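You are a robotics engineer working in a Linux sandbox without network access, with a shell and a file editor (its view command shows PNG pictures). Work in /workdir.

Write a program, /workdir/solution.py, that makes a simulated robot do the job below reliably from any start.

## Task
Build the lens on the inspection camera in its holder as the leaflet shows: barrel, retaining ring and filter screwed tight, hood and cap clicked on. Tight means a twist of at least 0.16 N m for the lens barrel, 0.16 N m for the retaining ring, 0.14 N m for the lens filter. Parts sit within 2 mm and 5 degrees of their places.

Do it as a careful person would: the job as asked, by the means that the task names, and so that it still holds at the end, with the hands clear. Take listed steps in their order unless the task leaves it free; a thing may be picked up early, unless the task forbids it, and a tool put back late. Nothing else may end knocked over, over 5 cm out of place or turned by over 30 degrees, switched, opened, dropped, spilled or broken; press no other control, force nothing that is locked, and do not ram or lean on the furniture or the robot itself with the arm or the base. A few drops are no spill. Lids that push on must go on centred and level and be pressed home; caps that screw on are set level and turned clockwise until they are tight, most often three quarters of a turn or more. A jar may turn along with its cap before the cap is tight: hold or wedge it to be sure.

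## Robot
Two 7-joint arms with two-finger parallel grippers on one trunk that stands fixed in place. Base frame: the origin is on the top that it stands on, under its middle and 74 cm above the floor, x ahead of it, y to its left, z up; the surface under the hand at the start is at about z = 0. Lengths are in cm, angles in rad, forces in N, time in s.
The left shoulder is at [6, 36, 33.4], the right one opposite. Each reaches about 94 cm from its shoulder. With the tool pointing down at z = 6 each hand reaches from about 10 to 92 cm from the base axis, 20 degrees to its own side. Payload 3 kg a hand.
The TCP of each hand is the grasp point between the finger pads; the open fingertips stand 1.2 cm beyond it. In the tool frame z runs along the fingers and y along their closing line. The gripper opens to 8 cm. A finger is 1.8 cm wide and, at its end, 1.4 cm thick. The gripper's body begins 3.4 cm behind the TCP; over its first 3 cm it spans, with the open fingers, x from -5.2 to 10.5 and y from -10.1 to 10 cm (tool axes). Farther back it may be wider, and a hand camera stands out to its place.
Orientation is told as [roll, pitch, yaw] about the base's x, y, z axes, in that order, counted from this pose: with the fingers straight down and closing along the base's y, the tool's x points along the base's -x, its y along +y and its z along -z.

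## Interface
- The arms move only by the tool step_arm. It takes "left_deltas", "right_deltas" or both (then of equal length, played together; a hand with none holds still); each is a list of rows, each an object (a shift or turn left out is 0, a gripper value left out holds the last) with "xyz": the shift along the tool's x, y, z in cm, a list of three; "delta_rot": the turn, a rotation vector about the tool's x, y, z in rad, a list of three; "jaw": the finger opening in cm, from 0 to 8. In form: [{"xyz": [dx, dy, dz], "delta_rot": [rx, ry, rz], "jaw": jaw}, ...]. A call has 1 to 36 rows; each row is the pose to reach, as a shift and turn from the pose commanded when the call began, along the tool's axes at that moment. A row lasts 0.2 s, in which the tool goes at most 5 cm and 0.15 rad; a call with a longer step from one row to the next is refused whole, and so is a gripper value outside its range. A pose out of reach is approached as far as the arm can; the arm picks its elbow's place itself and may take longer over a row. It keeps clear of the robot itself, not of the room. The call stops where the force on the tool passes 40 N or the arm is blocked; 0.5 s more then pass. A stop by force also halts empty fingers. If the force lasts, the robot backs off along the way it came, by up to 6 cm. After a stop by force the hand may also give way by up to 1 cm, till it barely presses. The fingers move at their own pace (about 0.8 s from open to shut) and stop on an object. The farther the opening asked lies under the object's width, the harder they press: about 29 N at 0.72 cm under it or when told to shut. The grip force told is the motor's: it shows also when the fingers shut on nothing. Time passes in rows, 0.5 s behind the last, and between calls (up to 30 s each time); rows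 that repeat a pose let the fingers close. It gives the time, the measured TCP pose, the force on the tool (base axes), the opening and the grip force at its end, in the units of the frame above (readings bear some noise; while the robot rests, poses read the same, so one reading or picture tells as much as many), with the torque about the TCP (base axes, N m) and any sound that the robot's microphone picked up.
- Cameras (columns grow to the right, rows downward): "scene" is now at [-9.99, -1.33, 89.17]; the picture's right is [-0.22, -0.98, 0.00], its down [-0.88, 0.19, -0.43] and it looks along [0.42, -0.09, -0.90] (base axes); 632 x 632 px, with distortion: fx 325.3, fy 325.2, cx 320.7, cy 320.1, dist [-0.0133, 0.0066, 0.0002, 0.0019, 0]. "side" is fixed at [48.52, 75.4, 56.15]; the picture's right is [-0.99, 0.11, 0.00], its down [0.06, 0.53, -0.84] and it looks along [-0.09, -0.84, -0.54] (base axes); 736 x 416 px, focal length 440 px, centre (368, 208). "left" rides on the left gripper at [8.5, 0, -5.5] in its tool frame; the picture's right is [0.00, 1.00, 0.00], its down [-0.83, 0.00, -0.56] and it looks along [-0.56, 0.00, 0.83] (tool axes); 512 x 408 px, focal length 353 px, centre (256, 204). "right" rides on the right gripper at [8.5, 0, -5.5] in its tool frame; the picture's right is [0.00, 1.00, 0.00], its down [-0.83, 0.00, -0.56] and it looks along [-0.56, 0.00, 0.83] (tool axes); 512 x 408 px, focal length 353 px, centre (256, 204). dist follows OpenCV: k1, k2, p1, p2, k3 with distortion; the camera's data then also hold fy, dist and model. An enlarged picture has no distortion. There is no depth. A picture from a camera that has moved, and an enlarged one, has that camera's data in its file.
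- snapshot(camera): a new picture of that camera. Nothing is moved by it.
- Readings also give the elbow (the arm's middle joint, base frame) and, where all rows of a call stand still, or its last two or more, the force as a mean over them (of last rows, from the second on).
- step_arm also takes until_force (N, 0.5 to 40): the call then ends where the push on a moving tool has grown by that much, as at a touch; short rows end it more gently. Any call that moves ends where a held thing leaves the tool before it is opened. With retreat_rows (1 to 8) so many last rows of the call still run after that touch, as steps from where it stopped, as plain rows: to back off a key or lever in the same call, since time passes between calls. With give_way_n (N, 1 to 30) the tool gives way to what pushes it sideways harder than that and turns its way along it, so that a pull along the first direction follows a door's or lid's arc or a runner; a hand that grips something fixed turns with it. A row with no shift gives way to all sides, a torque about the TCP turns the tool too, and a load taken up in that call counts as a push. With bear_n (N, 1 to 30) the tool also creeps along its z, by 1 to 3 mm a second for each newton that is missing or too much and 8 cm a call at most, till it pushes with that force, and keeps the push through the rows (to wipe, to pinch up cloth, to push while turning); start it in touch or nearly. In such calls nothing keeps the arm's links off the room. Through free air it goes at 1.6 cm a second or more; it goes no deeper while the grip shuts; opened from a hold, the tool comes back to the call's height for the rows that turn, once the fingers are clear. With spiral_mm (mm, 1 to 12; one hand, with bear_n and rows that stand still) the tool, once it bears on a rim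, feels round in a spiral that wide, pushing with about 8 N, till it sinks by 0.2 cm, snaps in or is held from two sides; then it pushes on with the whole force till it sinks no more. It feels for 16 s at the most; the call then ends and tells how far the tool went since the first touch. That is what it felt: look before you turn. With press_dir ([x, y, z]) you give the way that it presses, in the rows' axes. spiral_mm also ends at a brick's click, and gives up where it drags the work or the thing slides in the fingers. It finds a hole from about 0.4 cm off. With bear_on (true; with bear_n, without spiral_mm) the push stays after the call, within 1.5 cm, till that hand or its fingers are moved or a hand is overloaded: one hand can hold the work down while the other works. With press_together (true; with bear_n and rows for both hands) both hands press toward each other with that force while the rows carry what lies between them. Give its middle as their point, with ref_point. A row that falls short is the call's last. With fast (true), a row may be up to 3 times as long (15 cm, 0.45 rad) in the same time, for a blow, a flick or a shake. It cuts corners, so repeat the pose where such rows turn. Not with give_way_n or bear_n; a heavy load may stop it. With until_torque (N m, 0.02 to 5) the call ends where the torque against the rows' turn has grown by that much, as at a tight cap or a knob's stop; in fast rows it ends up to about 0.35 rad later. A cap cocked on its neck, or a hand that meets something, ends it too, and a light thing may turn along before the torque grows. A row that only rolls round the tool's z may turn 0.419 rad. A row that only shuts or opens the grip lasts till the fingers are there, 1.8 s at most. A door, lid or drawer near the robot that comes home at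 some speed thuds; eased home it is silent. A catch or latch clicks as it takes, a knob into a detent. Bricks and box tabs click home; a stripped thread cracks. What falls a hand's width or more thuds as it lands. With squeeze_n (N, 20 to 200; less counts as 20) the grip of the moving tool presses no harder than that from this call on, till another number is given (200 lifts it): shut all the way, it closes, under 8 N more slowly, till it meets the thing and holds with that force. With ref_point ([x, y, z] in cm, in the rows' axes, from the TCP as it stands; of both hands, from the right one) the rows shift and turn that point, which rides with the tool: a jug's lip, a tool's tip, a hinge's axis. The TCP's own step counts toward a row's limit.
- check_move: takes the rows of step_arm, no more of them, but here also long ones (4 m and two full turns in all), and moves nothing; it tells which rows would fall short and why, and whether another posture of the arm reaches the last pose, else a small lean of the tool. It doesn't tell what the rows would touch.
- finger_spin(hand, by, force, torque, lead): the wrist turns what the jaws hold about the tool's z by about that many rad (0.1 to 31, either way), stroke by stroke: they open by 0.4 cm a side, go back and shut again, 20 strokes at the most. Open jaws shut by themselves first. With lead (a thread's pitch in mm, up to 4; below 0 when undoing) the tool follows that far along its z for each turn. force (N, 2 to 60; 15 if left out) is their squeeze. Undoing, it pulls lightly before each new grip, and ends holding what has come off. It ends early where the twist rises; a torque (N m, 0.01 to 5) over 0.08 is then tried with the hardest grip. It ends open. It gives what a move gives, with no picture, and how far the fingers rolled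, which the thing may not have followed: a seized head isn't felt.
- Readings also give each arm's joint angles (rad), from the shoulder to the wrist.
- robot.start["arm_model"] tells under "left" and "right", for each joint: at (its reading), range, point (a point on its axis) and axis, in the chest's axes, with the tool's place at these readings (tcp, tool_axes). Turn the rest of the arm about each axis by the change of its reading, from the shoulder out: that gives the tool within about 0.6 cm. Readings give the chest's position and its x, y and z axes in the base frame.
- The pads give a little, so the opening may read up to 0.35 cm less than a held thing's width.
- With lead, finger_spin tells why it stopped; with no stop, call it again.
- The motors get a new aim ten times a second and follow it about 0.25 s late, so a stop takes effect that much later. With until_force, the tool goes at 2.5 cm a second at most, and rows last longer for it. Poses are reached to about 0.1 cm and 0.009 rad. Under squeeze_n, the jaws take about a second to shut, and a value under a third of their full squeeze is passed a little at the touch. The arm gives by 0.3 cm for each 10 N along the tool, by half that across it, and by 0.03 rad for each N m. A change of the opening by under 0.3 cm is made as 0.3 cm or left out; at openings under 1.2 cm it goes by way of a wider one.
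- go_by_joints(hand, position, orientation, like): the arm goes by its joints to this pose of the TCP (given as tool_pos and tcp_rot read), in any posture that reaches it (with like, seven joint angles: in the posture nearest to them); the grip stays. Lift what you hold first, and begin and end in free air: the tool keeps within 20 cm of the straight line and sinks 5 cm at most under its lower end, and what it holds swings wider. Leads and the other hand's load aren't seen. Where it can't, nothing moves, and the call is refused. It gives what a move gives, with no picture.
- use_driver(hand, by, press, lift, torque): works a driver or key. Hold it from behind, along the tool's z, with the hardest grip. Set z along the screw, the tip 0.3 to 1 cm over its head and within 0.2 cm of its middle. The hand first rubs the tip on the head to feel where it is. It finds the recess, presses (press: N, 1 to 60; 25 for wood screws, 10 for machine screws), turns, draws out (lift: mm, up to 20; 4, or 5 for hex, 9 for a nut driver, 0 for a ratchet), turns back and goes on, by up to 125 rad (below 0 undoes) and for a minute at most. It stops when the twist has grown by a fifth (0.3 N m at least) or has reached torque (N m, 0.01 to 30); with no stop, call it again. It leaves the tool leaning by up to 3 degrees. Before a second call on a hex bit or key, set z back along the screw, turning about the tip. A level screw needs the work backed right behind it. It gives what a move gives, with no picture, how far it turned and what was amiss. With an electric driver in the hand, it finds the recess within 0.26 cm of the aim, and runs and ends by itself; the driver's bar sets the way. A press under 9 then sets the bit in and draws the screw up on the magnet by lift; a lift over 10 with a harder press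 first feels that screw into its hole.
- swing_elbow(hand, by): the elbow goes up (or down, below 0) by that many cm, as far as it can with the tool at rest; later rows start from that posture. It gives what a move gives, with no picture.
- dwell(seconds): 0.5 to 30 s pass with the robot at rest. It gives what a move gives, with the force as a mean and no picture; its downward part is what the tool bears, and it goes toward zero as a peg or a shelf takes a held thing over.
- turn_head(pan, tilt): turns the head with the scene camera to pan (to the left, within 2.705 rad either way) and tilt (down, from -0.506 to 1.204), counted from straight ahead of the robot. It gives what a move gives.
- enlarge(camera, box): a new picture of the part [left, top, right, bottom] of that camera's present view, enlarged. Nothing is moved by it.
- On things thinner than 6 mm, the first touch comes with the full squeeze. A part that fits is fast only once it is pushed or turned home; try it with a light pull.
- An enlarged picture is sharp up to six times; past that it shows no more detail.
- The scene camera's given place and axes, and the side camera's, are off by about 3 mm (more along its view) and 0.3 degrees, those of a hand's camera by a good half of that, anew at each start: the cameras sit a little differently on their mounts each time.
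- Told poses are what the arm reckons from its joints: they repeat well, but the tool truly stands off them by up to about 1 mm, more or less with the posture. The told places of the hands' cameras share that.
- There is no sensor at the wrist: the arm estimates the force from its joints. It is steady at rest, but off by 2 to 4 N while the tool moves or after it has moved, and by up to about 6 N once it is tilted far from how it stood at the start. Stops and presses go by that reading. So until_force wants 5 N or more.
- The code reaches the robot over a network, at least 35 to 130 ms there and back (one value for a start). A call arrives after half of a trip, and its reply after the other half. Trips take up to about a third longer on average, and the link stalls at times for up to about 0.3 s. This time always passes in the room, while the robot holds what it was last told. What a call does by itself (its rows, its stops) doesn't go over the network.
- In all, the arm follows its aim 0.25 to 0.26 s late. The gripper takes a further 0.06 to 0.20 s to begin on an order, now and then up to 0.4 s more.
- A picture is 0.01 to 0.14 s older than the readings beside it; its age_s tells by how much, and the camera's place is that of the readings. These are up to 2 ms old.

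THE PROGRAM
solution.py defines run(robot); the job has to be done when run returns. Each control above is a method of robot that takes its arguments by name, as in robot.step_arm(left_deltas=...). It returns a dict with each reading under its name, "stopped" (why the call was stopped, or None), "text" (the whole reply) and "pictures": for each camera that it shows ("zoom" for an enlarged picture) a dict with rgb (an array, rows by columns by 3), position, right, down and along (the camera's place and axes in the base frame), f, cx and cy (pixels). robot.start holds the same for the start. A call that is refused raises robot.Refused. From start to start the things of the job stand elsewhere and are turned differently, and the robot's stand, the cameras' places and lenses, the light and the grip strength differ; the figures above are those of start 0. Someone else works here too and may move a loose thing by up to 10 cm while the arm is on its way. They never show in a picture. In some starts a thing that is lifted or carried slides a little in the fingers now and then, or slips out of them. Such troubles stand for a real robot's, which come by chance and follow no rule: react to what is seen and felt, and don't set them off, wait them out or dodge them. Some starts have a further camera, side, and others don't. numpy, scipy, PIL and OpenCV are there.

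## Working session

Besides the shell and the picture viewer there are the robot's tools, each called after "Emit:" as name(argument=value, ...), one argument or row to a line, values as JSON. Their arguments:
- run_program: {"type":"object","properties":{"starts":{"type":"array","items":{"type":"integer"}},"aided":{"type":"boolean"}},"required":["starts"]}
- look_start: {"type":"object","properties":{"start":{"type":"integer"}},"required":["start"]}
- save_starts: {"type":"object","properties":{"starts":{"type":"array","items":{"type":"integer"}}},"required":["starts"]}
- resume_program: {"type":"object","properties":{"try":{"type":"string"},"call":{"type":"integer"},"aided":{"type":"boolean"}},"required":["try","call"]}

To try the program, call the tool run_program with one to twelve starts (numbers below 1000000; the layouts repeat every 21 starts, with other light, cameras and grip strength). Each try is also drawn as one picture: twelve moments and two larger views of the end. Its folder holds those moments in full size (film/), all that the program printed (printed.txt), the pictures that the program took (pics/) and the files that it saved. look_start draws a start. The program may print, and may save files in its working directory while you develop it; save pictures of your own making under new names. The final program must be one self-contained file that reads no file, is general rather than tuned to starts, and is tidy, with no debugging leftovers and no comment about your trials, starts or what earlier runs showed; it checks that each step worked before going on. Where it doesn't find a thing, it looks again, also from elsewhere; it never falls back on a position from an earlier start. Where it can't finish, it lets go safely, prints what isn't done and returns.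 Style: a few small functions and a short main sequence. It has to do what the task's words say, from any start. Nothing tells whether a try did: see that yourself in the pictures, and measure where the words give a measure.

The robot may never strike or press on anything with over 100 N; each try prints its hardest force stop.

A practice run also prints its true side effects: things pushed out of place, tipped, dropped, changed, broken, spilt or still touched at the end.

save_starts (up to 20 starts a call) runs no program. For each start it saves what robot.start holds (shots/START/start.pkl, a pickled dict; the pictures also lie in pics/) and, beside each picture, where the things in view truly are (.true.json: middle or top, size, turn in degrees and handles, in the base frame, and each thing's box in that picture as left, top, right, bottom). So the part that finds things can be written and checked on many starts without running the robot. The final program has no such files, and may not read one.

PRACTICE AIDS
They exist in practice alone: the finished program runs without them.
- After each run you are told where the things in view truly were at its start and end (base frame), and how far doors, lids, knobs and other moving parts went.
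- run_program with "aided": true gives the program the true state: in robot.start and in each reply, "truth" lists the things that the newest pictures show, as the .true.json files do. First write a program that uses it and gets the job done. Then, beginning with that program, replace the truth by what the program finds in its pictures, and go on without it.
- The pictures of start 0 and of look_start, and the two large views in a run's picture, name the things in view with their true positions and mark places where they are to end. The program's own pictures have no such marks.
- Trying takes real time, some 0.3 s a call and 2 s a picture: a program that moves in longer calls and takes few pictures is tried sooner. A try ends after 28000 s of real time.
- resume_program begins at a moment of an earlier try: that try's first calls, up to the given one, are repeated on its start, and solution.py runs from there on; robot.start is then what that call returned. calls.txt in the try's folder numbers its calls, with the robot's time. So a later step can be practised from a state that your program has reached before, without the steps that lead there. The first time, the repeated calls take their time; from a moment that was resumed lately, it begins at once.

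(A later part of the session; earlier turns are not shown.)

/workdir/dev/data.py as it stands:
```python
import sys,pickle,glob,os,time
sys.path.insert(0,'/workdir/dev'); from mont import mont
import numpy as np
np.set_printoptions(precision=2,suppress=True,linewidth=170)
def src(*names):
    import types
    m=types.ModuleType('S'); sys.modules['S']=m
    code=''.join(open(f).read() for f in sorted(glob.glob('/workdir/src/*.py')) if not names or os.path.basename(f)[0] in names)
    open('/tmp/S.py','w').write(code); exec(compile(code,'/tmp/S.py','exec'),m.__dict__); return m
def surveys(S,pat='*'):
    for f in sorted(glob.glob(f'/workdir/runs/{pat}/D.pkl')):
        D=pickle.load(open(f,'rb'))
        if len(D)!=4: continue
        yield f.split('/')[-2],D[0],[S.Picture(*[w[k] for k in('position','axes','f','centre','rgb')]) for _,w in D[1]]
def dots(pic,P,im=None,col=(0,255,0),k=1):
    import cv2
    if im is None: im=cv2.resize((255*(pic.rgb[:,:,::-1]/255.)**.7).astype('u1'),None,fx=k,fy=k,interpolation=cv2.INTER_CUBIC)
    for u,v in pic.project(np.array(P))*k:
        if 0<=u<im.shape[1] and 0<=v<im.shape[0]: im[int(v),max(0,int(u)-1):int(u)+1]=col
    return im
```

```bash
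cd /workdir && cat src/e_arm.py
```

```text
# ---------------------------------------------------------------- arms

CAMERA_PLACE = np.array([8.5, 0.0, -5.5])
CAMERA_AXES = turn([0, -0.5974, 0]) @ np.array([[0.0, -1.0, 0.0], [1.0, 0.0, 0.0], [0.0, 0.0, 1.0]])
TIP = 1.2                                   # the fingertips' end beyond the TCP
PALM = 3.4                                  # the gripper's body behind it
ELBOW, WRIST = 2, 4                         # the joints that swing the elbow aside and turn the wrist about the forearm
KINDS = np.array([(ELBOW, 0), (ELBOW, 1.5), (ELBOW, -1.5), (WRIST, 2.6), (WRIST, -2.6), (WRIST, 2), (WRIST, -2)])


def hand_balls(jaw):
    """Points of the hand in the tool's frame, each with the room that it needs."""
    fingers = [(x, way * (jaw / 2 + y * thick), z, 0) for x in (-0.9, 0, 0.9) for y in (0, 0.5, 1) for way in (1, -1)
               for z, thick in ((TIP, 1.4), (0, 1.45), (-1, 1.8), (-2.2, 2.4))]
    body = [(x, y, z, 0.5) for x, z in ((-2.1, -3.8), (2.1, -3.8), (-2.8, -8), (2.8, -8)) for y in np.linspace(-9.8, 9.8, 11)]
    boxes = [(x, y, z, 0.45) for x, front in ((-4.95, -5), (7, -5.8), (10.1, -5.9)) for y in (-1.8, 1.8) for z in (front, -9.3)]
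    return np.array([*fingers, *body, *boxes, (5, 0, -7, 2.2), (0, 7, -13, 3.5), (0, -7, -13, 3.5)])


def placed(balls, poses):
    """The tool's balls at each of these poses."""
    p, R = (np.array(values) for values in zip(*poses))
    return np.dstack([p[:, None] + balls[:, :3] @ R.transpose(0, 2, 1), np.tile(balls[:, 3], (len(p), 1))])


def line(start, end, step=3.0):
    """Poses after start up to end, on a straight line."""
    (p0, R0), (p, R) = start, end
    w = rotvec(R0.T @ R)
    n = math.ceil(max(np.linalg.norm(p - p0) / step, np.linalg.norm(w) / 0.14, 1))
    return [(p0 + (p - p0) * k / n, R0 @ turn(w * k / n)) for k in range(1, n + 1)]


def divided(postures, step):
    """The postures after the first, with as many between them as keeps each joint's steps so small."""
    return np.concatenate([np.linspace(a, b, math.ceil(abs(b - a).max() / step + 1e-6) + 1)[1:]
                           for a, b in zip(postures, postures[1:])])


def raised(pose, by):
    return pose[0] + by * UP, pose[1]


class Linkage:
    """An arm's kinematics; postures are rows of joint angles, not a number where there is none."""

    def __init__(self, start, name):
        self.side = 1 if name == "left" else -1
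        self.model = {key: np.array(value) for key, value in start["arm_model"][name].items()}
        self.chest = np.array(start["chest position"])
        self.shoulder = self.model["point"][0] + self.chest

    def bearing(self, p):
        return math.atan2(p[1] - self.shoulder[1], p[0] - self.shoulder[0])

    def facing(self, p, twist=0.0):
        """The tool's axes, fingers down, at p; with no twist the camera is on the shoulder's side."""
        return tool_axes(self.bearing(p) + self.side * twist)

    def twist(self, p, R):
        return math.remainder(self.side * (yaw_of(R) - self.bearing(p)), math.tau)

    def chain(self, postures):
        """The joints' places and axes and the tool's poses."""
        turns = (postures - self.model["at"]).T[..., None] * self.model["axis"][:, None]
        turns = Rotation.from_rotvec(turns.reshape(-1, 3)).as_matrix().reshape(7, -1, 3, 3)
        R, t, places, axes = np.tile(np.eye(3), (len(postures), 1, 1)), self.chest, [], []
        for axis, place, step in zip(self.model["axis"], self.model["point"], turns):
            places.append(R @ place + t)
            axes.append(R @ axis)
            R = R @ step
            t = places[-1] - R @ place
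        return np.array(places), np.array(axes), R @ self.model["tcp"] + t, R @ self.model["tool_axes"].T

    def poses(self, postures):
        return list(zip(*self.chain(postures)[2:]))

    def solve(self, p, R, postures, fixed=-1):
        """The postures near these that reach the pose while the fixed joint stays."""
        free = np.arange(7) != np.reshape(fixed, (-1, 1, 1))
        for _ in range(20):
            places, axes, tcp, tool = self.chain(postures)
            error = np.hstack([(p - tcp) / 100, rotvec(R @ tool.transpose(0, 2, 1))])[..., None]
            there = np.linalg.norm(error, axis=1) < 0.002
            if there.all():
                break
            J = np.dstack([np.cross(axes, tcp - places) / 100, axes]).transpose(1, 2, 0) * free
            step = (J.transpose(0, 2, 1) @ np.linalg.solve(J @ J.transpose(0, 2, 1) + 1e-4 * np.eye(6), error))[..., 0]
            step *= ~there / np.maximum(1, 2 * abs(step).max(1, keepdims=True))
            postures = np.clip(postures + step, *(self.model["range"] + [0.04, -0.04]).T)
        return np.where(there, postures, np.nan)

    def postures(self, path):
        """For each kind of posture that can follow the path, its postures along it: the elbow up, or the wrist turned."""
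        (p, R), (fixed, wrist) = path[0], KINDS.T
        first, middle = -self.side * self.bearing(p - 21 * R[:, 2]), self.model["range"][6].mean()
        last = (self.side * yaw_of(R) + first - wrist - middle + math.pi) % math.tau + middle - math.pi
        seeds = np.column_stack(np.broadcast_arrays(first, 0.2, 0, 2.6, wrist, 0.3, last))
        result = self.solve(p, R, seeds, fixed)[:, None]
        for pose in path[1:]:
            result = result[np.isfinite(result[:, -1, 0])]
            if len(result):
                result = np.hstack([result, self.solve(*pose, result[:, -1])[:, None]])
        return result[np.isfinite(result[:, -1, 0])]

    def ladder(self, posture):
        """Ever higher postures over this one, farther out where the arm cannot fold so far."""
        rungs = [posture]
        for rise in (3, 4, 5, 7, 10):
            (p, R), = self.poses(rungs[-1][None])
            outward = np.outer(np.arange(0, 12, 2), heading(self.bearing(p)))
            higher = self.solve(p + rise * UP + outward, R, np.tile(rungs[-1], (6, 1)), WRIST if abs(posture[WRIST]) > 1.8 else ELBOW)
            rungs += list(higher[np.isfinite(higher[:, 0])][:1])
        return rungs[1:]

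    def link_balls(self, postures):
        """Balls that hold the arm from its elbow to the hand."""
        places, axes, tcp, R = self.chain(postures)
        elbow, wrist, forearm, inward, along = places[3], places[4], -self.side * axes[4], -self.side * axes[5], R[..., 2]
        return np.stack([np.column_stack([middle, np.full(len(tcp), radius)]) for middle, radius in (
            (elbow + 5.5 * axes[3], 6), (elbow - 5.5 * axes[3], 6), (wrist - 34 * forearm, 6), (wrist - 25 * forearm, 6),
            (wrist - 14 * forearm + 7 * inward, 5), (wrist + 7.5 * inward, 6), (wrist, 5.7),
            (tcp - 13 * along, 5), (tcp - 19 * along, 5.5), (tcp - 25 * along, 5.5))], 1)


class Arm(Linkage):
    """One arm with its gripper and hand camera."""

    def __init__(self, robot, name, readings):
        super().__init__(robot.start, name)
        self.robot, self.name, self.readings = robot, name, readings
        self.camera_error = np.zeros(6)
        self.mount = None                   # the mount's top by this arm's reckoning
        self.offsets = [np.zeros(3)]
        self.aim = self.pose()
        self.load = None                    # what it holds, posed in the tool's frame
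        p = self.shoulder * [1, 1, 0] + ([40, 14, 37] if name == "left" else [43, 3, 37])
        self.home = p, self.facing(p)

    def read(self, what):
        return np.array(self.readings[f"{self.name}_{what}"])

    def pose(self):
        R = Rotation.from_euler("xyz", self.read("tcp_rot")).as_matrix() @ tool_axes(0)
        return self.read("tool_pos") + np.median(self.offsets[-5:], 0), R

    def call(self, control, **arguments):
        reply = getattr(self.robot, control)(**arguments)
        self.readings.update(reply)
        return reply

    # -- pictures

    def picture(self, point=None, radius=None):
        """The whole view, or the enlarged surroundings of a point."""
        if point is None:
            told = self.robot.snapshot(camera=self.name)["pictures"][self.name]
        else:
            view = self.view(*self.pose())
            half = np.clip(view.scale(point) * radius, 20, 204) * np.array([512 / 408, 1])
            middle = np.clip(view.project(point), half, [512, 408] - half)
            box = [int(round(v)) for v in (*(middle - half), *(middle + half))]
            told = self.robot.enlarge(camera=self.name, box=box)["pictures"]["zoom"]
        axes = np.stack([told["right"], told["down"], told["along"]], 1)
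        tcp = told["position"] - axes @ CAMERA_AXES.T @ CAMERA_PLACE
        self.offsets.append(tcp - self.read("tool_pos"))
        picture = Picture(np.array(told["position"]), axes, told["f"], (told["cx"], told["cy"]), told["rgb"])
        return picture.corrected(self.camera_error)

    def view(self, p, R):
        """The camera as it would stand at this pose of the tool."""
        return Picture(p + R @ CAMERA_PLACE, R @ CAMERA_AXES, 353.0, (256, 204)).corrected(self.camera_error)

    # -- moves

    def rows(self, path):
        p0, R0 = self.aim
        return [{"xyz": list(R0.T @ (p - p0)), "delta_rot": list(rotvec(R0.T @ R))} for p, R in path]

    def objections(self, path):
        return self.robot.check_move(**{f"{self.name}_deltas": self.rows(path)})["text"]

    def follow(self, path, step=4.5, jaw=None, **options):
        """Goes along a path; returns why it was stopped, if it was."""
        dense = [pose for start, end in zip([self.aim, *path], path) for pose in line(start, end, step)]
        for first in range(0, len(dense), 36):
            part = dense[first:first + 36]
            rows = self.rows(part)
            if jaw is not None:
                rows[0]["jaw"] = jaw
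            stopped = self.call("step_arm", **{f"{self.name}_deltas": rows}, **options)["stopped"]
            self.settle(None if stopped else part[-1])
            if stopped:
                return stopped
        return None

    def settle(self, aim=None):
        """Keeps track of the commanded pose, which the measured one follows only roughly."""
        p, R = self.pose()
        if aim is None or np.linalg.norm(p - aim[0]) > 0.3:
            self.aim = p, R
        else:
            self.aim = aim[0] + 0.3 * (p - aim[0]), turn(0.3 * rotvec(R @ aim[1].T)) @ aim[1]

    def go(self, path, **options):
        """Goes along a path through free air and checks that it arrived."""
        stopped = self.follow(path, **options)
        if stopped or np.linalg.norm(self.pose()[0] - path[-1][0]) > 1:
            raise Trouble(f"the {self.name} hand did not arrive: {stopped or 'out of reach'}")

    def swing(self, postures, goal):
        """Goes by its joints through these postures to the goal; returns whether the robot let it."""
        postures = divided(postures, 1.2)
        for posture, (p, R) in zip(postures, self.poses(postures)[:-1] + [goal]):
            angles = Rotation.from_matrix(R @ tool_axes(0).T).as_euler("xyz")
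            try:
                reply = self.call("go_by_joints", hand=self.name, position=list(p), orientation=list(angles), like=list(posture))
            except self.robot.Refused:
                log("  refused", p, posture)  #dev
                return False
            self.settle((p, R))
            if reply["stopped"]:
                raise Trouble(f"the {self.name} arm was stopped: {reply['stopped']}")
        return True

    def home_in(self, pose):
        """Takes up what the arm fell short of a pose."""
        for _ in range(3):
            miss = (pose[0] - self.pose()[0]) * [1, 1, 0]
            log("  miss", miss * 10)  #dev
            if np.linalg.norm(miss) < 0.03:
                break
            self.go([(self.aim[0] + miss, pose[1])])

    def rise(self, by, **options):
        self.go([raised(self.aim, by)], step=2, **options)

    def grip(self, jaw, **options):
        self.follow([self.aim], jaw=jaw, **options)

    # -- the load

    def holds(self, part):
        return 2 * part.radius - 1 < self.read("finger_gap") < 2 * part.radius + 0.2

    def release(self, jaw):
        self.load = None
        self.grip(jaw)

    def hold(self, part):
        """Notes where the part sits in the hand."""
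        p, R = self.pose()
        self.load = part.at(R.T @ (part.foot - p), R.T @ part.axis)

    def carried(self):
        p, R = self.pose()
        return self.load.at(p + R @ self.load.foot, R @ self.load.axis)

    def bringing(self, foot, R):
        """The tool's pose with these axes that brings the load's foot there."""
        return foot - R @ self.load.foot, R

    def righted(self, R, axis=UP):
        """The axes nearest to R that give the load this axis."""
        return Rotation.align_vectors([axis], [R @ self.load.axis])[0].as_matrix() @ R
```

```bash
cd /workdir && cat src/f_plan.py src/g_job.py dev/devhead.py dev/r1.py
```

```text
# ---------------------------------------------------------------- planning

FREE_POSTURES = ((-0.2, 0, 2.8, 0, 0.55, 0), (-0.3, 0, 2.3, 0, 1.15, 0))     # from the second joint on; the hand is low, or high


def part_balls(part):
    rims = np.repeat([[part.radius, z] for z in (0, part.height / 2, part.height)], 8, 0)
    return np.column_stack([part.foot + revolve(part, rims, np.arange(24) * math.tau / 8), np.zeros(24)])


def standing(part):
    return part.axis[2] > 0.9


def grasps(part):
    """Yields the tool's poses on the part, each with how awkward it is: 0 for those that can build it in."""
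    if abs(part.axis[2]) > 0.7:
        floor = part.middle - part.height / 2 * UP
        for yaw, tilt in np.radians(grid(range(0, 360, 10), (0, -32, -25, -18, -10, 10, 20, 33, 45, 52))):
            reach = TIP * math.cos(tilt) + 0.9 * abs(math.sin(tilt))
            under_palm = part.height - (PALM - 0.6 - part.radius * abs(math.sin(tilt))) / math.cos(tilt)
            height = max(reach + (max(part.grip - 0.15, 0.25) if tilt else part.grip), under_palm)
            yield (floor + height * UP, tool_axes(yaw, tilt)), (3 + 2 * abs(tilt)) * (tilt != 0)
            if tilt == 0 and floor[2] + height < TRAY_RIM + TIP + 0.05:
                yield (floor * [1, 1, 0] + (TRAY_RIM + TIP + 0.05) * UP, tool_axes(yaw)), 3.5
    else:
        level = tool_axes(math.atan2(part.axis[1], part.axis[0]))
        for end, lean, roll, skew in np.radians(grid((0, 180), (-30, -15, 0, 15, 30, 45, 52), (0, -18, 18), (0, -25, 25))):
            R = turn(skew * UP) @ turn(roll * part.axis) @ turn(-lean * np.cross(part.axis, UP)) @ turn(end * UP) @ level
            for along in {part.height / 2, max(part.height / 2, part.height - 2)}:
                p = part.foot + along * part.axis - abs(roll) * 1.5 * R[:, 2]
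                yield (p, R), 5 - 2 * lean - along / 4 + 4 * abs(roll) + 4 * abs(skew)


def withdrawn(pose, by=6):
    """The pose drawn back along the fingers, from where the hand's camera looks at the grasp's place."""
    return raised((pose[0] - by * pose[1][:, 2], pose[1]), by / 4)


class Planner:
    """Finds grasps, places and paths at which the whole arm is clear of the bench and the other arm."""

    def __init__(self, bench, arms):
        self.bench, self.arms = bench, arms

    def hand_room(self, load, poses, jaw, but=(), above=0.12):
        balls = np.r_[hand_balls(jaw), part_balls(load)] if load else hand_balls(jaw)
        return self.bench.clearance(placed(balls, poses), but, above)

    def link_room(self, arm, postures):
        other, balls = self.arms[arm is self.arms[0]], arm.link_balls(postures)
        hand = np.array([(0, 0, -1, 5.5), (0, 7, -6, 5), (0, -7, -6, 5), (8, 0, -7, 4.5), (-3, 0, -7, 4)])
        others = np.r_[other.link_balls(other.read("joint angles")[None])[0], placed(hand, [other.aim])[0]]
        own = np.hstack([balls, placed(hand, arm.poses(postures))])[:, :, None]
        between = np.linalg.norm(own[..., :3] - others[:, :3], axis=-1) - own[..., 3] - others[:, 3]
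        return np.minimum(self.bench.clearance(balls), between.min((1, 2)) - 2)

    def postures(self, arm, path):
        """The postures at the path's start from which the arm's links stay clear along it."""
        return [along[0] for along in arm.postures(path) if self.link_room(arm, along).min() > 0]

    def route(self, arm, goal, jaw):
        """The postures of a short, clear way to this one, or None. Only near its ends may the way be tight."""
        start = arm.read("joint angles")
        ends = arm.poses(np.array([start, goal]))
        tight, links = self.hand_room(arm.load, ends, jaw), min(0, self.link_room(arm, start[None])[0] - 0.3)
        nodes = [start, goal, *arm.ladder(start), *arm.ladder(goal)]
        nodes += [np.r_[-arm.side * arm.bearing(p) + aside, rest] for p, _ in ends for aside in (0, -0.5, 0.5) for rest in FREE_POSTURES]

        def clear(a, b):
            postures = divided([nodes[a], nodes[b]], 0.05)
            poses = arm.poses(postures)
            off = np.array([[np.linalg.norm(p - end) for end, _ in ends] for p, _ in poses])
            needed = np.minimum(1.5, (tight + 0.05 * off).min(1)) - 0.15
            return self.link_room(arm, postures).min() > links and (self.hand_room(arm.load, poses, jaw, above=1) > needed).all()

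        queue, reached = [(0, 0, [1])], set()
        while queue:
            _, length, way = heapq.heappop(queue)
            if way[0] not in reached and (len(way) == 1 or clear(*way[:2])):
                if way[0] == 0:
                    return [nodes[k] for k in way]
                reached.add(way[0])
                for k, node in enumerate(nodes):
                    longer = length + 0.2 + np.linalg.norm(node - nodes[way[0]])
                    heapq.heappush(queue, (longer + np.linalg.norm(node - start), longer, [k, *way]))
        return None

    def picks(self, part, arms, last_used=None):
        """Ways to take the part, the best first, as (arm, pose, jaw, awkwardness)."""
        centred, awkward = zip(*grasps(part))
        choices, width = [], 2 * part.radius
        for jaw, aside, fuss in ((width + 1.4, 0, 0), (width + 0.7, 0, 0.7), (8, 3.65 - part.radius, 2), (8, part.radius - 3.65, 2)):
            poses = [(p + aside * R[:, 1], R) for p, R in centred]
            rooms = np.min([self.hand_room(None, [raised(pose, by) for pose in poses], opening, [part])
                            for by, opening in ((0, width), (0, jaw), (2.5, jaw), (5, jaw))], 0)
            for arm, (pose, room, extra) in itertools.product(arms, zip(poses, rooms, awkward)):
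                wrist = np.linalg.norm(pose[0] - 21 * pose[1][:, 2] - arm.shoulder)
                if room > 0.03 and 14 < wrist < 78:
                    cost = extra + fuss + 2.5 * max(0, 0.9 - room) + 2 * (room < 0.15) + abs(arm.twist(*pose)) / 5
                    cost += wrist / 40 + (wrist < 33) + 0.2 * (arm is not last_used)
                    choices.append((cost, (arm, pose, jaw, extra)))
        return [choice for _, choice in sorted(choices, key=lambda choice: choice[0])]

    def places(self, arm):
        """Free places on the bench at which this arm can take its load from above, the nearest first."""
        places = self.bench.floor(grid(np.arange(10, 60, 2.0), np.arange(-56, 57, 2.0), [0]))
        room = np.min([block.distance(places + 0.5 * UP) for block in self.bench.obstacles()], 0) - arm.load.radius
        space = np.min([block.distance(places + 6 * UP) for block in self.bench.furniture()], 0)
        reach = np.linalg.norm((places - arm.shoulder)[:, :2], axis=1)
        good = (room > 1.2) & (space > 6) & (29 < reach) & (reach < 62)
        good &= np.linalg.norm((places - self.bench.mount.foot)[:, :2], axis=1) > 15
        cost = np.linalg.norm(places - arm.aim[0], axis=1) / 10 - np.minimum(room, 4.5)
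        return places[good][np.argsort(cost[good])]

    def within_reach(self, part, arms, awkward):
        """Whether the part can be taken with a grasp less awkward than that."""
        poses = [(arm, pose) for arm, pose, _, extra in self.picks(part, arms) if extra < awkward]
        return any(self.postures(arm, [withdrawn(pose), pose]) for arm, pose in poses[:30])

    def rests(self, arm, jaw, awkward):
        """Yields poses that set the load down where it is better to take: standing if it can, else as it is."""
        holds = [arm.righted(arm.aim[1])] + [arm.righted(arm.aim[1], arm.load.settled(arm.carried().axis))] * (not standing(arm.carried()))
        for axes, place in itertools.product(holds, self.places(arm)[:120]):
            for twist in np.radians([0, -30, 30, -60, 60, -90, 90, -120, 120, -150, 150, 180]):
                R = turn(UP * (arm.bearing(place) + arm.side * twist - yaw_of(axes))) @ axes
                part = arm.load.resting(place, R @ arm.load.axis)
                pose = arm.bringing(part.foot, R)
                if self.hand_room(arm.load, [raised(pose, 0.25), withdrawn(pose)], jaw).min() > 0.6 and self.postures(arm, [pose]):
                    if self.within_reach(part, [arm], 0.1 if standing(part) else min(awkward, 2.5)):
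                        yield pose
                    elif standing(part):
                        break


# ---------------------------------------------------------------- the job

VIEWPOINTS = ((27, 11, 0, 0), (29, 11, 0, 20), (29, 11, 0, 42), (29, 34, 0, 42), (29, 34, 0, 20), (27, 34, 0, 0),
              (33, 24, 80, 0))              # of each hand's camera: x, y to its own side, yaw, tilt
MOUNT_VIEWS = ((0, 0, 10), (0, 5, 3.5), (0, 0, 3), (80, 0, 3), (-80, 0, 3), (-170, 0, 3))   # twist, aside, above
SQUEEZE = 25


def camera_fit(views, top):
    """The camera's error and the mount's top that best explain where each picture shows that top."""
    def misses(v):
        result = [v[:3] / 0.2, v[3:6] / 0.004]
        for picture, seen in views:
            local, corrected = (seen - picture.position) @ picture.axes, picture.corrected(v[:6])
            miss = ([*v[6:], top[2]] - corrected.position) @ corrected.axes - local
            result.append(miss @ axes_about(unit(local)) / [0.015, 0.015, 0.1])
        return np.concatenate(result)
    fit = least_squares(misses, np.r_[np.zeros(6), top[:2]], loss="soft_l1", x_scale="jac")
    log("camera", fit.x[:3], fit.x[3:6] * 1000, fit.x[6:], (fit.fun[6:].reshape(-1, 3) * [0.15, 0.15, 1]).ravel())  #dev
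    return fit.x[:6], np.r_[fit.x[6:], top[2]]


class Job:
    def __init__(self, robot):
        readings = dict(robot.start)
        self.arms = [Arm(robot, name, readings) for name in ("left", "right")]
        self.bench = Bench()
        self.planner = Planner(self.bench, self.arms)
        self.active = None

    # -- getting about

    def travel(self, arm, goal, then=()):
        """Goes there if there is a clear way, and on from there. Only one arm works at a time; the other waits aside."""
        if goal is not arm.home:
            self.park(self.arms[arm is self.arms[0]])
            self.active = arm
        jaw = 2 * arm.load.radius if arm.load else 8
        postures = self.planner.hand_room(arm.load, [goal], jaw)[0] > 0 and self.planner.postures(arm, [goal, *then])
        if postures and not any("no clear posture" in arm.objections([pose]) for pose in (goal, *then)):
            for posture in postures:
                way = self.planner.route(arm, posture, jaw)
                if way and arm.swing(way, goal) and not (then and "short" in arm.objections(then)):
                    return True
        return False

    def park(self, arm):
        if np.linalg.norm(arm.aim[0] - arm.home[0]) > 1 and not self.travel(arm, arm.home):
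            raise Trouble(f"the {arm.name} arm has no way out")

    # -- finding things

    def tour(self):
        """Yields the hand cameras' pictures from all over the bench."""
        for arm in sorted(self.arms, key=lambda arm: arm is not self.active):
            for x, y, yaw, tilt in VIEWPOINTS:
                R = tool_axes(arm.side * deg(yaw), deg(tilt))
                if self.travel(arm, ([x, arm.side * y, 38] - R @ CAMERA_PLACE, R)):
                    yield arm, arm.picture()
                else: log("no way to viewpoint", arm.name, x, y, yaw, tilt)  #dev

    def locate(self, tumbled=()):
        """Finds all loose parts, and the mount if it is not yet known, by an enlarged look at every spot."""
        bench, sightings, looked = self.bench, [], []
        wanted = bench.loose() + [bench.mount] * (bench.mount.foot is None)
        for arm, picture in self.tour():
            for spot in find_spots(picture):
                known = bench.furniture() + [body(seen) for _, seen, score in sightings if score > 0.5]
                if min(block.distance(spot) for block in known) > 0.5 and sum(apart(spot, s) < 2.5 for s in looked) < 2:
                    looked.append(spot)
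                    zoom = arm.picture(spot, 7.5)
                    sightings += [(part, *bench.guess(part, spot, zoom, 4, part in tumbled)) for part in wanted]
        if bench.mount.foot is None:
            bench.mount = replace(max((s for s in sightings if s[0] is bench.mount), key=lambda s: s[2])[1], patch=None)
        bench.assign(sightings)
        log("located", len(looked), [(p.name, p.foot) for p in bench.loose() if p.foot is None])  #dev

    def calibrate(self, arm):
        """Finds how the hand's camera truly sits, from views of the mount from all round."""
        mount, views = self.bench.mount, []
        for twist, aside, above in MOUNT_VIEWS:
            R = arm.facing(mount.top, deg(twist))
            if self.travel(arm, (mount.top + above * UP - aside * R[:, 0], R)):
                picture = arm.picture(mount.middle, 4)
                seen, fit = recognise([mount], picture, grid(span(1, 0.1), span(1, 0.1), [0]), rise=0.2)
                note(picture, seen, "mount", fit)  #dev
                if fit > 0.15:
                    views.append((picture, seen.top))
        if len(views) < 3:
            raise Trouble("the camera's mount is not to be seen")
        arm.camera_error, arm.mount = camera_fit(views, mount.top)
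        mount.foot = arm.mount - mount.height * UP

    def inspect(self, arm, part):
        """Measures a loose part from close by."""
        picture = arm.picture(part.middle, max(part.radius, part.height / 2) + 2)
        axes = [turn(yaw * UP) @ part.axis for yaw in ([0] if abs(part.axis[2]) > 0.9 else span(0.15, 0.05))]
        shifts = grid(span(1, 0.1), span(1, 0.1), [0])
        guesses = [part.turned(axis) for axis in axes]
        seen, fit = recognise(guesses, picture, shifts, lean=0.001 if len(axes) == 1 else 0.03)
        note(picture, seen, "inspect", fit, seen.foot - part.foot)  #dev
        if fit < 0.2:
            part.move_to(None)
            raise Trouble(f"the {part.name} is not where it was")
        part.move_to(seen)

    # -- handling a part

    def take(self, part):
        """Lifts the part; returns the arm and how awkward its grasp is."""
        for arm, pose, jaw, awkward in self.planner.picks(part, self.arms, self.active)[:150]:
            if self.travel(arm, withdrawn(pose), [raised(pose, 3), pose]):
                break
        else:
            raise Trouble(f"the {part.name} is out of reach")
        log("take", part.name, arm.name, "twist", arm.twist(*pose), "z", pose[1][:, 2], "jaw", jaw, "awkward", awkward, pose[0], arm.read("joint angles"))  #dev
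        expected = replace(part)
        arm.grip(8)
        self.inspect(arm, part)
        swung = turn(np.cross(expected.axis, part.axis) * UP)
        p, R = pose = part.middle + swung @ (pose[0] - expected.middle), swung @ pose[1]
        arm.go([raised(pose, part.middle[2] + part.depth + 2.8 - p[2])], jaw=jaw)
        stopped = arm.follow([pose], step=0.6, until_force=10)
        arm.grip(0, squeeze_n=SQUEEZE)
        log("  gap", arm.read("finger_gap"), arm.read("grasp_force"), arm.pose()[0] - pose[0], stopped)  #dev
        if not arm.holds(part):
            raise Trouble(f"the fingers missed the {part.name}")
        arm.hold(part)
        arm.load = arm.load.centred()
        part.move_to(None)
        arm.rise(2.5)
        self.examine(arm)
        return arm, awkward

    def examine(self, arm):
        """Measures how the load sits in the fingers."""
        part, R = arm.carried(), arm.pose()[1]
        picture = arm.picture(part.middle, max(part.radius, part.height / 2) + 1.2)
        guesses = [part.turned(turn(R[:, 1] * lean) @ part.axis) for lean in span(0.2, 0.1)]
        seen, fit = recognise(guesses, picture, grid(span(0.8, 0.1), span(0.2, 0.1), [0]) @ R.T, rise=0.1, lean=0.05)
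        note(picture, seen, "held", fit, R.T @ (seen.foot - part.foot), np.degrees(R.T @ (seen.axis - part.axis)))  #dev
        if fit > 0.2:
            arm.hold(seen)

    def put_down(self, arm, part, awkward):
        """Sets the load down at a free place."""
        jaw = min(2 * part.radius + 1.4, 8)
        for pose in itertools.islice(self.planner.rests(arm, jaw, awkward), 20):
            if self.travel(arm, raised(pose, 1.5), [pose, withdrawn(pose)]):
                break
        else:
            raise Trouble(f"there is no room to set the {part.name} down")
        log("put down", arm.twist(*pose), pose[1][:, 2], pose[0])  #dev
        log("  ", arm.follow([raised(pose, -0.15)], step=0.15, until_force=6), arm.carried().foot)  #dev
        part.move_to(part.resting(self.bench.floor(arm.carried().middle), part.settled(arm.carried().axis)))
        arm.release(jaw)
        arm.go([withdrawn(arm.aim)], step=1.5)

    def fetch(self, part):
        """Takes the part standing and from above, setting it down on the way if that needs a new grasp."""
        for _ in range(5):
            arm, awkward = self.take(part)
            if not awkward:
                return arm
            self.put_down(arm, part, awkward)
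        raise Trouble(f"the {part.name} cannot be taken from above")

    # -- building

    def bring(self, arm, part):
        """Carries the load beside the lens and measures both; returns the point that its foot has to pass."""
        built = self.bench.built
        highest = max([self.bench.mount, *built], key=lambda other: other.top[2])
        highest = replace(highest, foot=np.r_[arm.mount[:2], highest.seat], among=[p for p in built if p is not highest])
        for twist in (0, -30, 30, -60, 60, -90, 90):
            R = arm.righted(arm.facing(highest.top, deg(twist)))
            over, home = (arm.bringing(np.r_[arm.mount[:2], z], R) for z in (highest.top[2] + 1.5, part.seat))
            if self.travel(arm, (over[0] - 5 * R[:, 0], R), [over, home]):
                break
        else:
            raise Trouble("the lens is out of reach")
        self.examine(arm)
        picture = arm.picture(highest.top, highest.radius + 1)
        seen, fit = recognise([highest], picture, grid(span(0.4, 0.05), span(0.4, 0.05), [0]))
        note(picture, seen, "top", fit, seen.top - highest.top)  #dev
        if fit < 0.15:
            raise Trouble(f"the {highest.name} is not to be seen on top")
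        return seen.top + np.clip(highest.top - seen.top, -0.03, 0.03)

    def lower(self, arm, part, entry):
        """Lowers the load through the entry till it sits or the palm is down on the lens."""
        R = arm.righted(arm.aim[1])
        start = arm.bringing(entry + 0.25 * UP, R)
        arm.go([raised(start, 1.2), start], step=1)
        arm.home_in(start)
        lowest = max(part.seat - 0.2, entry[2] + 0.4 - PALM - arm.load.foot[2])
        stopped = arm.follow([raised(arm.aim, lowest - arm.carried().foot[2])], step=0.15, until_force=7)
        log("  lowered", arm.carried().foot - [*entry[:2], part.seat], bool(stopped), arm.read("ft_force"))  #dev

    def verify(self, arm, part):
        """Checks from close by that the part sits in its place."""
        built = replace(part, foot=np.r_[arm.mount[:2], part.seat], axis=UP, among=self.bench.built)
        picture = arm.picture(built.middle, max(part.radius, part.height / 2) + 1)
        seen, fit = recognise([built], picture, grid(span(0.1, 0.1), span(0.1, 0.1), span(1.5, 0.1)), rise=0.1, lean=0.03)
        note(picture, seen, "verify", fit, seen.foot - built.foot, np.degrees(seen.axis[:2]))  #dev
        part.move_to(built)
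        self.bench.built.append(part)

    def build_in(self, part):
        arm = self.fetch(part)
        entry = self.bring(arm, part)
        self.lower(arm, part, entry)
        if part.joint != "set": raise Trouble("stop here")  #dev
        arm.release(2 * part.radius + 1.4)
        arm.rise(max(entry[2], part.seat + part.height) + 3.5 - arm.aim[0][2], jaw=8)
        self.verify(arm, part)

    def survey(self):
        for arm in self.arms:
            self.park(arm)
        self.bench.learn([picture for _, picture in self.tour()])
        self.locate()
        for arm in sorted(self.arms, key=lambda arm: arm is not self.active):
            self.calibrate(arm)


import pickle, time, os
np.set_printoptions(precision=2, suppress=True, linewidth=200)
def log(*a): print(*[round(float(v), 2) if isinstance(v, (float, np.floating)) else v for v in a], flush=True)
def plain(p): return {k: getattr(p, k) for k in ('position', 'axes', 'f', 'centre', 'rgb')}
NOTES = []
def note(picture, seen, what, *a):
    log(f"  [{len(NOTES)}]", what, seen.name, *a)
    d = plain(picture); d['rgb'] = cv2.imencode('.png', d['rgb'])[1]
    NOTES.append((what, seen.name, seen.foot, seen.axis, [(p.name, p.foot) for p in seen.among], d, a[0]))
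class Counted:
    def __init__(s, robot): s.r = robot; s.start = robot.start; s.n = 0; s.last = {}; s.clock = 0
    def __getattr__(s, k):
        f = getattr(s.r, k)
        if not callable(f) or k == 'Refused': return f
        def g(**a):
            s.n += 1; r = f(**a)
            for line_ in r['text'].split('\n'):
                if any(w in line_.lower() for w in ('sound', 'heard', 'click', 'thud', 'crack')): log('   ~', s.n, line_[:200])
            if r.get('stopped'): log('   !', s.n, k, r["stopped"][20:330])
            s.last = r; s.clock = r.get('clock', s.clock); return r
        return g
def save_state(job, robot, tag):
    b = job.bench
    st = dict(n=robot.n, model=robot.start['arm_model'], chest=robot.start['chest position'], parts=[(p.foot, p.axis) for p in b.parts], mount=b.mount.foot, built=len(b.built),
              trays=[(t.middle, t.axes, t.half, t.rounding) for t in b.trays], leaflet=[(t.middle, t.axes, t.half, t.rounding) for t in b.leaflet], limits=b.limits,
              arms=[(a.camera_error, a.mount, a.offsets, a.aim, a.load and (a.load.name, a.load.foot, a.load.axis)) for a in job.arms], readings={k: v for k, v in job.arms[0].readings.items() if k.startswith(('left_', 'right_'))},
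              active=job.active and job.active.name)
    pickle.dump(st, open(f'state_{tag}.pkl', 'wb')); log('STATE', tag, 'call', robot.n, 'clock', robot.clock)
def load_state(robot, f):
    st = pickle.load(open(f, 'rb')); robot.n = st['n']
    robot.start = {'arm_model': st['model'], 'chest position': st['chest'], **st['readings'], **{k: v for k, v in robot.start.items() if k.startswith(('left_', 'right_'))}}
    job = Job(robot); b = job.bench
    for p, (f_, a) in zip(b.parts, st['parts']): p.foot, p.axis = f_, a
    b.mount.foot, b.mount.axis, b.mount.patch = st['mount'], UP, None; b.built = b.parts[:st['built']]; b.trays = [Block(*t) for t in st['trays']]; b.leaflet = [Block(*t) for t in st['leaflet']]; b.limits = st['limits']
    for a, (e, m, o, aim, load) in zip(job.arms, st['arms']):
        a.camera_error, a.mount, a.offsets, a.aim = e, m, o, aim
        if load: a.load = [p for p in b.parts if p.name == load[0]][0].at(*load[1:])
        if a.name == st['active']: job.active = a
    return job


def run(robot):
    robot = Counted(robot)
    try:
        if robot.start['clock'] > 1: job = load_state(robot, '/workdir/dev/state.pkl')
        else:
            job = Job(robot); job.survey(); save_state(job, robot, 0)
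        for part in job.bench.loose():
            job.build_in(part); save_state(job, robot, len(job.bench.built))
    finally:
        save_state(job, robot, 'end')
        pickle.dump(NOTES, open('notes.pkl', 'wb'))
```

```bash
cd /workdir && ls runs | tail -8 && ls runs/023_start0 && cat runs/023_start0/printed.txt | tail -60 && cat dev/t13.py dev/fake.py dev/lay.py dev/notes.py
```

```text
018_start0
019_start0
020_start0
021_start0
022_start0
023_start0
024_start0
025_start0
calls.txt
film
film.png
notes.pkl
pics
printed.txt
solution.py
state_0.pkl
state_1.pkl
state_2.pkl
state_end.pkl
  [9] mount camera's mount 0.7
  [10] mount camera's mount 0.65
  [11] mount camera's mount 0.71
camera [ 0.06 -0.09 -0.21] [ 0.16 -1.82 -1.57] [ 30.81 -12.75] [-0.05 -0.01 -0.2  -0.   -0.08 -0.15  0.06 -0.05  0.2   0.02  0.23  0.51  0.    0.13  0.42 -0.02 -0.14  0.27]
STATE 0 call 189 clock 171.9
take rear lens cell left twist -0.08 z [ 0.  0. -1.] jaw 4.8 awkward 0.0 [48.71 31.83  1.8 ] [ 0.09  0.16  0.01  2.63 -0.01  0.36 -0.06]
  [12] inspect rear lens cell 0.67 [ 0.21 -0.01 -0.  ]
  gap 3.32 22.1 [-0.   -0.01 -0.02] None
  [13] held rear lens cell 0.8 [-0.03  0.05  0.04] [ 0.38 -0.2   0.  ]
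  [14] held rear lens cell 0.76 [ 0.08  0.   -0.05] [-0.47 -0.8   0.01]
  [15] top camera's mount 0.83 [-0.01  0.01 -0.  ]
  miss [-0.98 -1.06  0.  ]
  miss [0.42 0.24 0.  ]
  miss [0.42 0.14 0.  ]
   ! 218 step_arm stopped in row 6 (left hand): the force on the tool changed by as much as was asked; the commanded pose now lies on the row's line, as far along as th
  lowered [0.09 0.04 0.23] True [0.9 0.6 0.2]
  [16] verify rear lens cell 0.83 [-0.03 -0.04 -0.07] [ 0.13 -0.21]
STATE 1 call 221 clock 202.9
take short spacer right twist 0.19 z [ 0.  0. -1.] jaw 4.8 awkward 0.0 [ 45.41 -12.46   1.8 ] [0.53 0.22 0.01 2.53 0.   0.39 0.19]
  [17] inspect short spacer 0.68 [-0.16 -0.08  0.  ]
  gap 3.25 22.7 [ 0.    0.   -0.02] None
  [18] held short spacer 0.71 [-0.    0.04 -0.  ] [ 0.14 -0.56  0.  ]
  [19] held short spacer 0.7 [ 0.04 -0.01 -0.07] [-0.23  0.26 -0.  ]
  [20] top rear lens cell 0.86 [-0.01 -0.02 -0.  ]
  miss [-0.05 -0.63  0.  ]
  miss [-0.05 -0.73 -0.  ]
  miss [0.15 0.27 0.  ]
   ! 248 step_arm stopped in row 6 (right hand): the force on the tool changed by as much as was asked; the commanded pose now lies on the row's line, as far along as t
  lowered [ 0.03 -0.01  0.04] True [-1.1  0.5  0.2]
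  [21] verify short spacer 0.71 [ 0.04 -0.01  0.05] [-0.2  -0.68]
STATE 2 call 251 clock 228.6
take second lens cell right twist -0.16 z [ 0.  0. -1.] jaw 4.8 awkward 0.0 [ 10.18 -10.52   1.8 ] [ 0.54  0.27  1.04  2.67  2.52 -0.4  -2.56]
  [22] inspect second lens cell 0.81 [-0.29  0.34  0.  ]
  gap 3.32 23.0 [0.01 0.09 0.01] None
  [23] held second lens cell 0.78 [ 0.06  0.01 -0.04] [-0.06 -0.55  0.  ]
  refused [25.46 -1.68  7.47] [ 0.65  0.22  0.56  2.74  1.06 -0.04 -1.05]
  refused [34.29 -7.82 10.63] [ 0.37  0.08  0.55  2.76  1.08  0.07 -1.08]
  refused [34.29 -7.82 10.63] [ 0.37  0.08  0.55  2.76  1.08  0.07 -1.08]
  refused [34.29 -7.82 10.63] [ 0.37  0.08  0.55  2.76  1.08  0.07 -1.08]
  refused [35.05 -8.6  10.63] [ 0.35  0.08  0.55  2.76  1.08  0.07 -1.08]
  refused [35.05 -8.6  10.63] [ 0.35  0.08  0.55  2.76  1.08  0.07 -1.08]
  refused [23.12 -3.38  7.91] [ 0.73  0.16  0.55  2.82  1.08 -0.06 -1.78]
  refused [23.13 -3.41  7.91] [ 0.73  0.16  0.55  2.82  1.08 -0.07 -1.78]
  refused [23.13 -3.4   7.91] [ 0.73  0.16  0.55  2.82  1.08 -0.06 -1.78]
  refused [35.44 -9.03 10.63] [ 0.33  0.08  0.55  2.76  1.08  0.07 -1.08]
  refused [35.44 -9.03 10.63] [ 0.33  0.08  0.55  2.76  1.08  0.07 -1.08]
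STATE end call 289 clock 247.3
Traceback (most recent call last):
  File "solution.py", line 1205, in run
    job.build_in(part); save_state(job, robot, len(job.bench.built))
    ~~~~~~~~~~~~^^^^^^
  File "solution.py", line 1141, in build_in
    entry = self.bring(arm, part)
  File "solution.py", line 1111, in bring
    raise Trouble("the lens is out of reach")
<run_path>.Trouble: the lens is out of reach
from lay import *
import collections
S=src(); S.log=lambda *a:None
which=[int(v) for v in sys.argv[1:]]
for n,r,job in layouts(S,which):
    b=job.bench; t0=time.time()
    for p in b.parts:
        W=job.planner.picks(p,job.arms); C=collections.Counter(); got=None
        for k,(arm,pose,jaw,extra) in enumerate(W[:300]):
            g=S.withdrawn(pose); path=[g,S.raised(pose,4),pose]
            if job.planner.hand_room(None,[g],8)[0]<=0: C['hand']+=1; continue
            J=job.planner.postures(arm,path)
            if not J: C['link' if len(arm.postures(path)) else 'ik']+=1; continue
            j=next((j for j in J if job.planner.route(arm,j,8)),None)
            if j is None: C['route']+=1; continue
            got=j; break
        if got is None: print(n,'!!!',p.name,p.middle,len(W),dict(C))
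        elif k>30 or C['route'] or (extra and 'barrel' not in p.name) or jaw==8 or extra>4: print('   ',n,p.name,p.middle,k,arm.name,'r',round(S.apart(p.middle,arm.shoulder),1),'extra',round(extra,2),'jaw',round(jaw,1),'n',len(W),'tilt',round(np.degrees(np.arctan2(pose[1][2,0],-pose[1][2,2]))),'tw',round(arm.twist(*pose),1),'q5',round(got[4],1),dict(C))
        p.foot=None
    if time.time()-t0>25: print(n,'t',round(time.time()-t0))
from data import *
from scipy.spatial.transform import Rotation
class Fake:
    """kinematic stand-in"""
    def __init__(s,n,S=None):
        s.start=pickle.load(open(f'/workdir/shots/{n}/start.pkl','rb')); s.S=S; s.R=dict(s.start); s.t=0
        if S: s.arms={k:S.Arm(s,k,s.R) for k in('left','right')}
    def set(s,name,p,R,j):
        s.R[name+'_tool_pos']=np.array(p); s.R[name+'_tcp_rot']=Rotation.from_matrix(R@s.S.tool_axes(0).T).as_euler('xyz'); s.R[name+'_joint angles']=np.array(j)
    def reply(s): return {**{k:v for k,v in s.R.items() if k.startswith(('left_','right_'))},'stopped':None,'text':''}
    def step_arm(s,**k):
        for name in('left','right'):
            if name+'_deltas' in k:
                a=s.arms[name]; p,R=a.pose(); j=a.read('joint angles')[None]
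                for r in k[name+'_deltas']:
                    if 'jaw' in r: s.R[name+'_finger_gap']=r['jaw']
                    q=(p+R@r['xyz'],R@s.S.turn(r['delta_rot'])); j=a.solve(*q,j); s.t+=0.2
                    if np.isnan(j[0,0]): break
                    s.set(name,*q,j[0])
        s.t+=.5; s.n+=1
        return s.reply()
    n=0
    class Refused(Exception): pass
    def check_move(s,**k): return {'text':''}
    def go_by_joints(s,hand,position,orientation,like):
        s.t+=1+abs(np.array(like)-s.R[hand+'_joint angles']).max()*1.25; s.n+=1
        s.R[hand+'_joint angles']=np.array(like); s.R[hand+'_tool_pos']=np.array(position); s.R[hand+'_tcp_rot']=np.array(orientation); return s.reply()
# cache of layouts (bench furniture + true parts)
from fake import *
def layouts(S,which=None):
    fn='/workdir/dev/lay.pkl'; L=pickle.load(open(fn,'rb')) if os.path.exists(fn) else {}
    for f in sorted(glob.glob('/workdir/runs/01[3-9]_*/D.pkl'))+['/workdir/runs/012_start13/D.pkl']:
        n=int(f.split('start')[1].split('/')[0])%21
        if n in L: continue
        T,W,Z,_=pickle.load(open(f,'rb')); b=S.Bench(); b.learn([S.Picture(**w) for _,w in W])
        m=max((b.guess(b.mount,s,S.Picture(**z),3) for _,s,z in Z),key=lambda q:q[1])[0]; P=[]
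        for p in b.parts:
            t=T[p.name]; c=np.array(t['centre'])
            if 'barrel' in p.name:
                G=[b.guess(p,s,S.Picture(**z),4) for _,s,z in Z if S.apart(s,c)<5] or [b.guess(p,c,S.Picture(**w),1) for _,w in W if S.Picture(**w).shows(c)]
                g=max(G,key=lambda q:q[1])[0]; P.append((g.foot,g.axis))
            else: P.append((np.r_[c[:2],t['foot_top_z'][0]],S.UP))
        tb=lambda B:[(t.middle,t.axes,t.half,t.rounding) for t in B]
        L[n]=dict(mount=m.foot,parts=P,trays=tb(b.trays),leaflet=tb(b.leaflet),limits=b.limits); pickle.dump(L,open(fn,'wb'))
    for n in sorted(L):
        if which and n not in which: continue
        st=L[n]; r=Fake(n,S); job=S.Job(r); b=job.bench
        for p,(f_,a) in zip(b.parts,st['parts']): p.foot,p.axis=f_,a
        b.mount.foot,b.mount.axis=st['mount'],S.UP; b.trays=[S.Block(*t) for t in st['trays']]; b.leaflet=[S.Block(*t) for t in st['leaflet']]; b.limits=st['limits']
        for a in job.arms: job.park(a); a.mount=b.mount.top
        yield n,r,job
# usage: notes.py run idx... -> out/n.png
from data import *
import cv2
def load(S,run):
    N=pickle.load(open(glob.glob(f'/workdir/runs/{run}*/notes.pkl')[-1] if not run.endswith('.pkl') else run,'rb')); out=[]
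    P={p.name:p for p in S.PARTS+[S.MOUNT]}
    for what,name,foot,axis,among,d,fit in N:
        d=dict(d); d['rgb']=cv2.imdecode(d['rgb'],1)
        p=S.replace(P[name],foot=foot,axis=axis,among=[P[n].at(f) for n,f in among])
        out.append((what,p,S.Picture(**d),fit))
    return out
def draw(S,p,pic,k=1,n=60):
    return dots(pic,S.outline(p,pic.position,n)[0],k=k)
if __name__=='__main__':
    S=src(); N=load(S,sys.argv[1]); sc=float(os.environ.get('SC',1)); cols=int(os.environ.get('COLS',3))
    I=[int(i) for i in sys.argv[2:]] or range(len(N))
    mont([draw(S,N[i][1],N[i][2]) if not os.environ.get('RAW') else dots(N[i][2],[N[i][1].top]) for i in I],cols,'/workdir/out/n.png',sc,[f'{i} {N[i][0]} {N[i][1].name} {N[i][3]:.2f}' for i in I])
```

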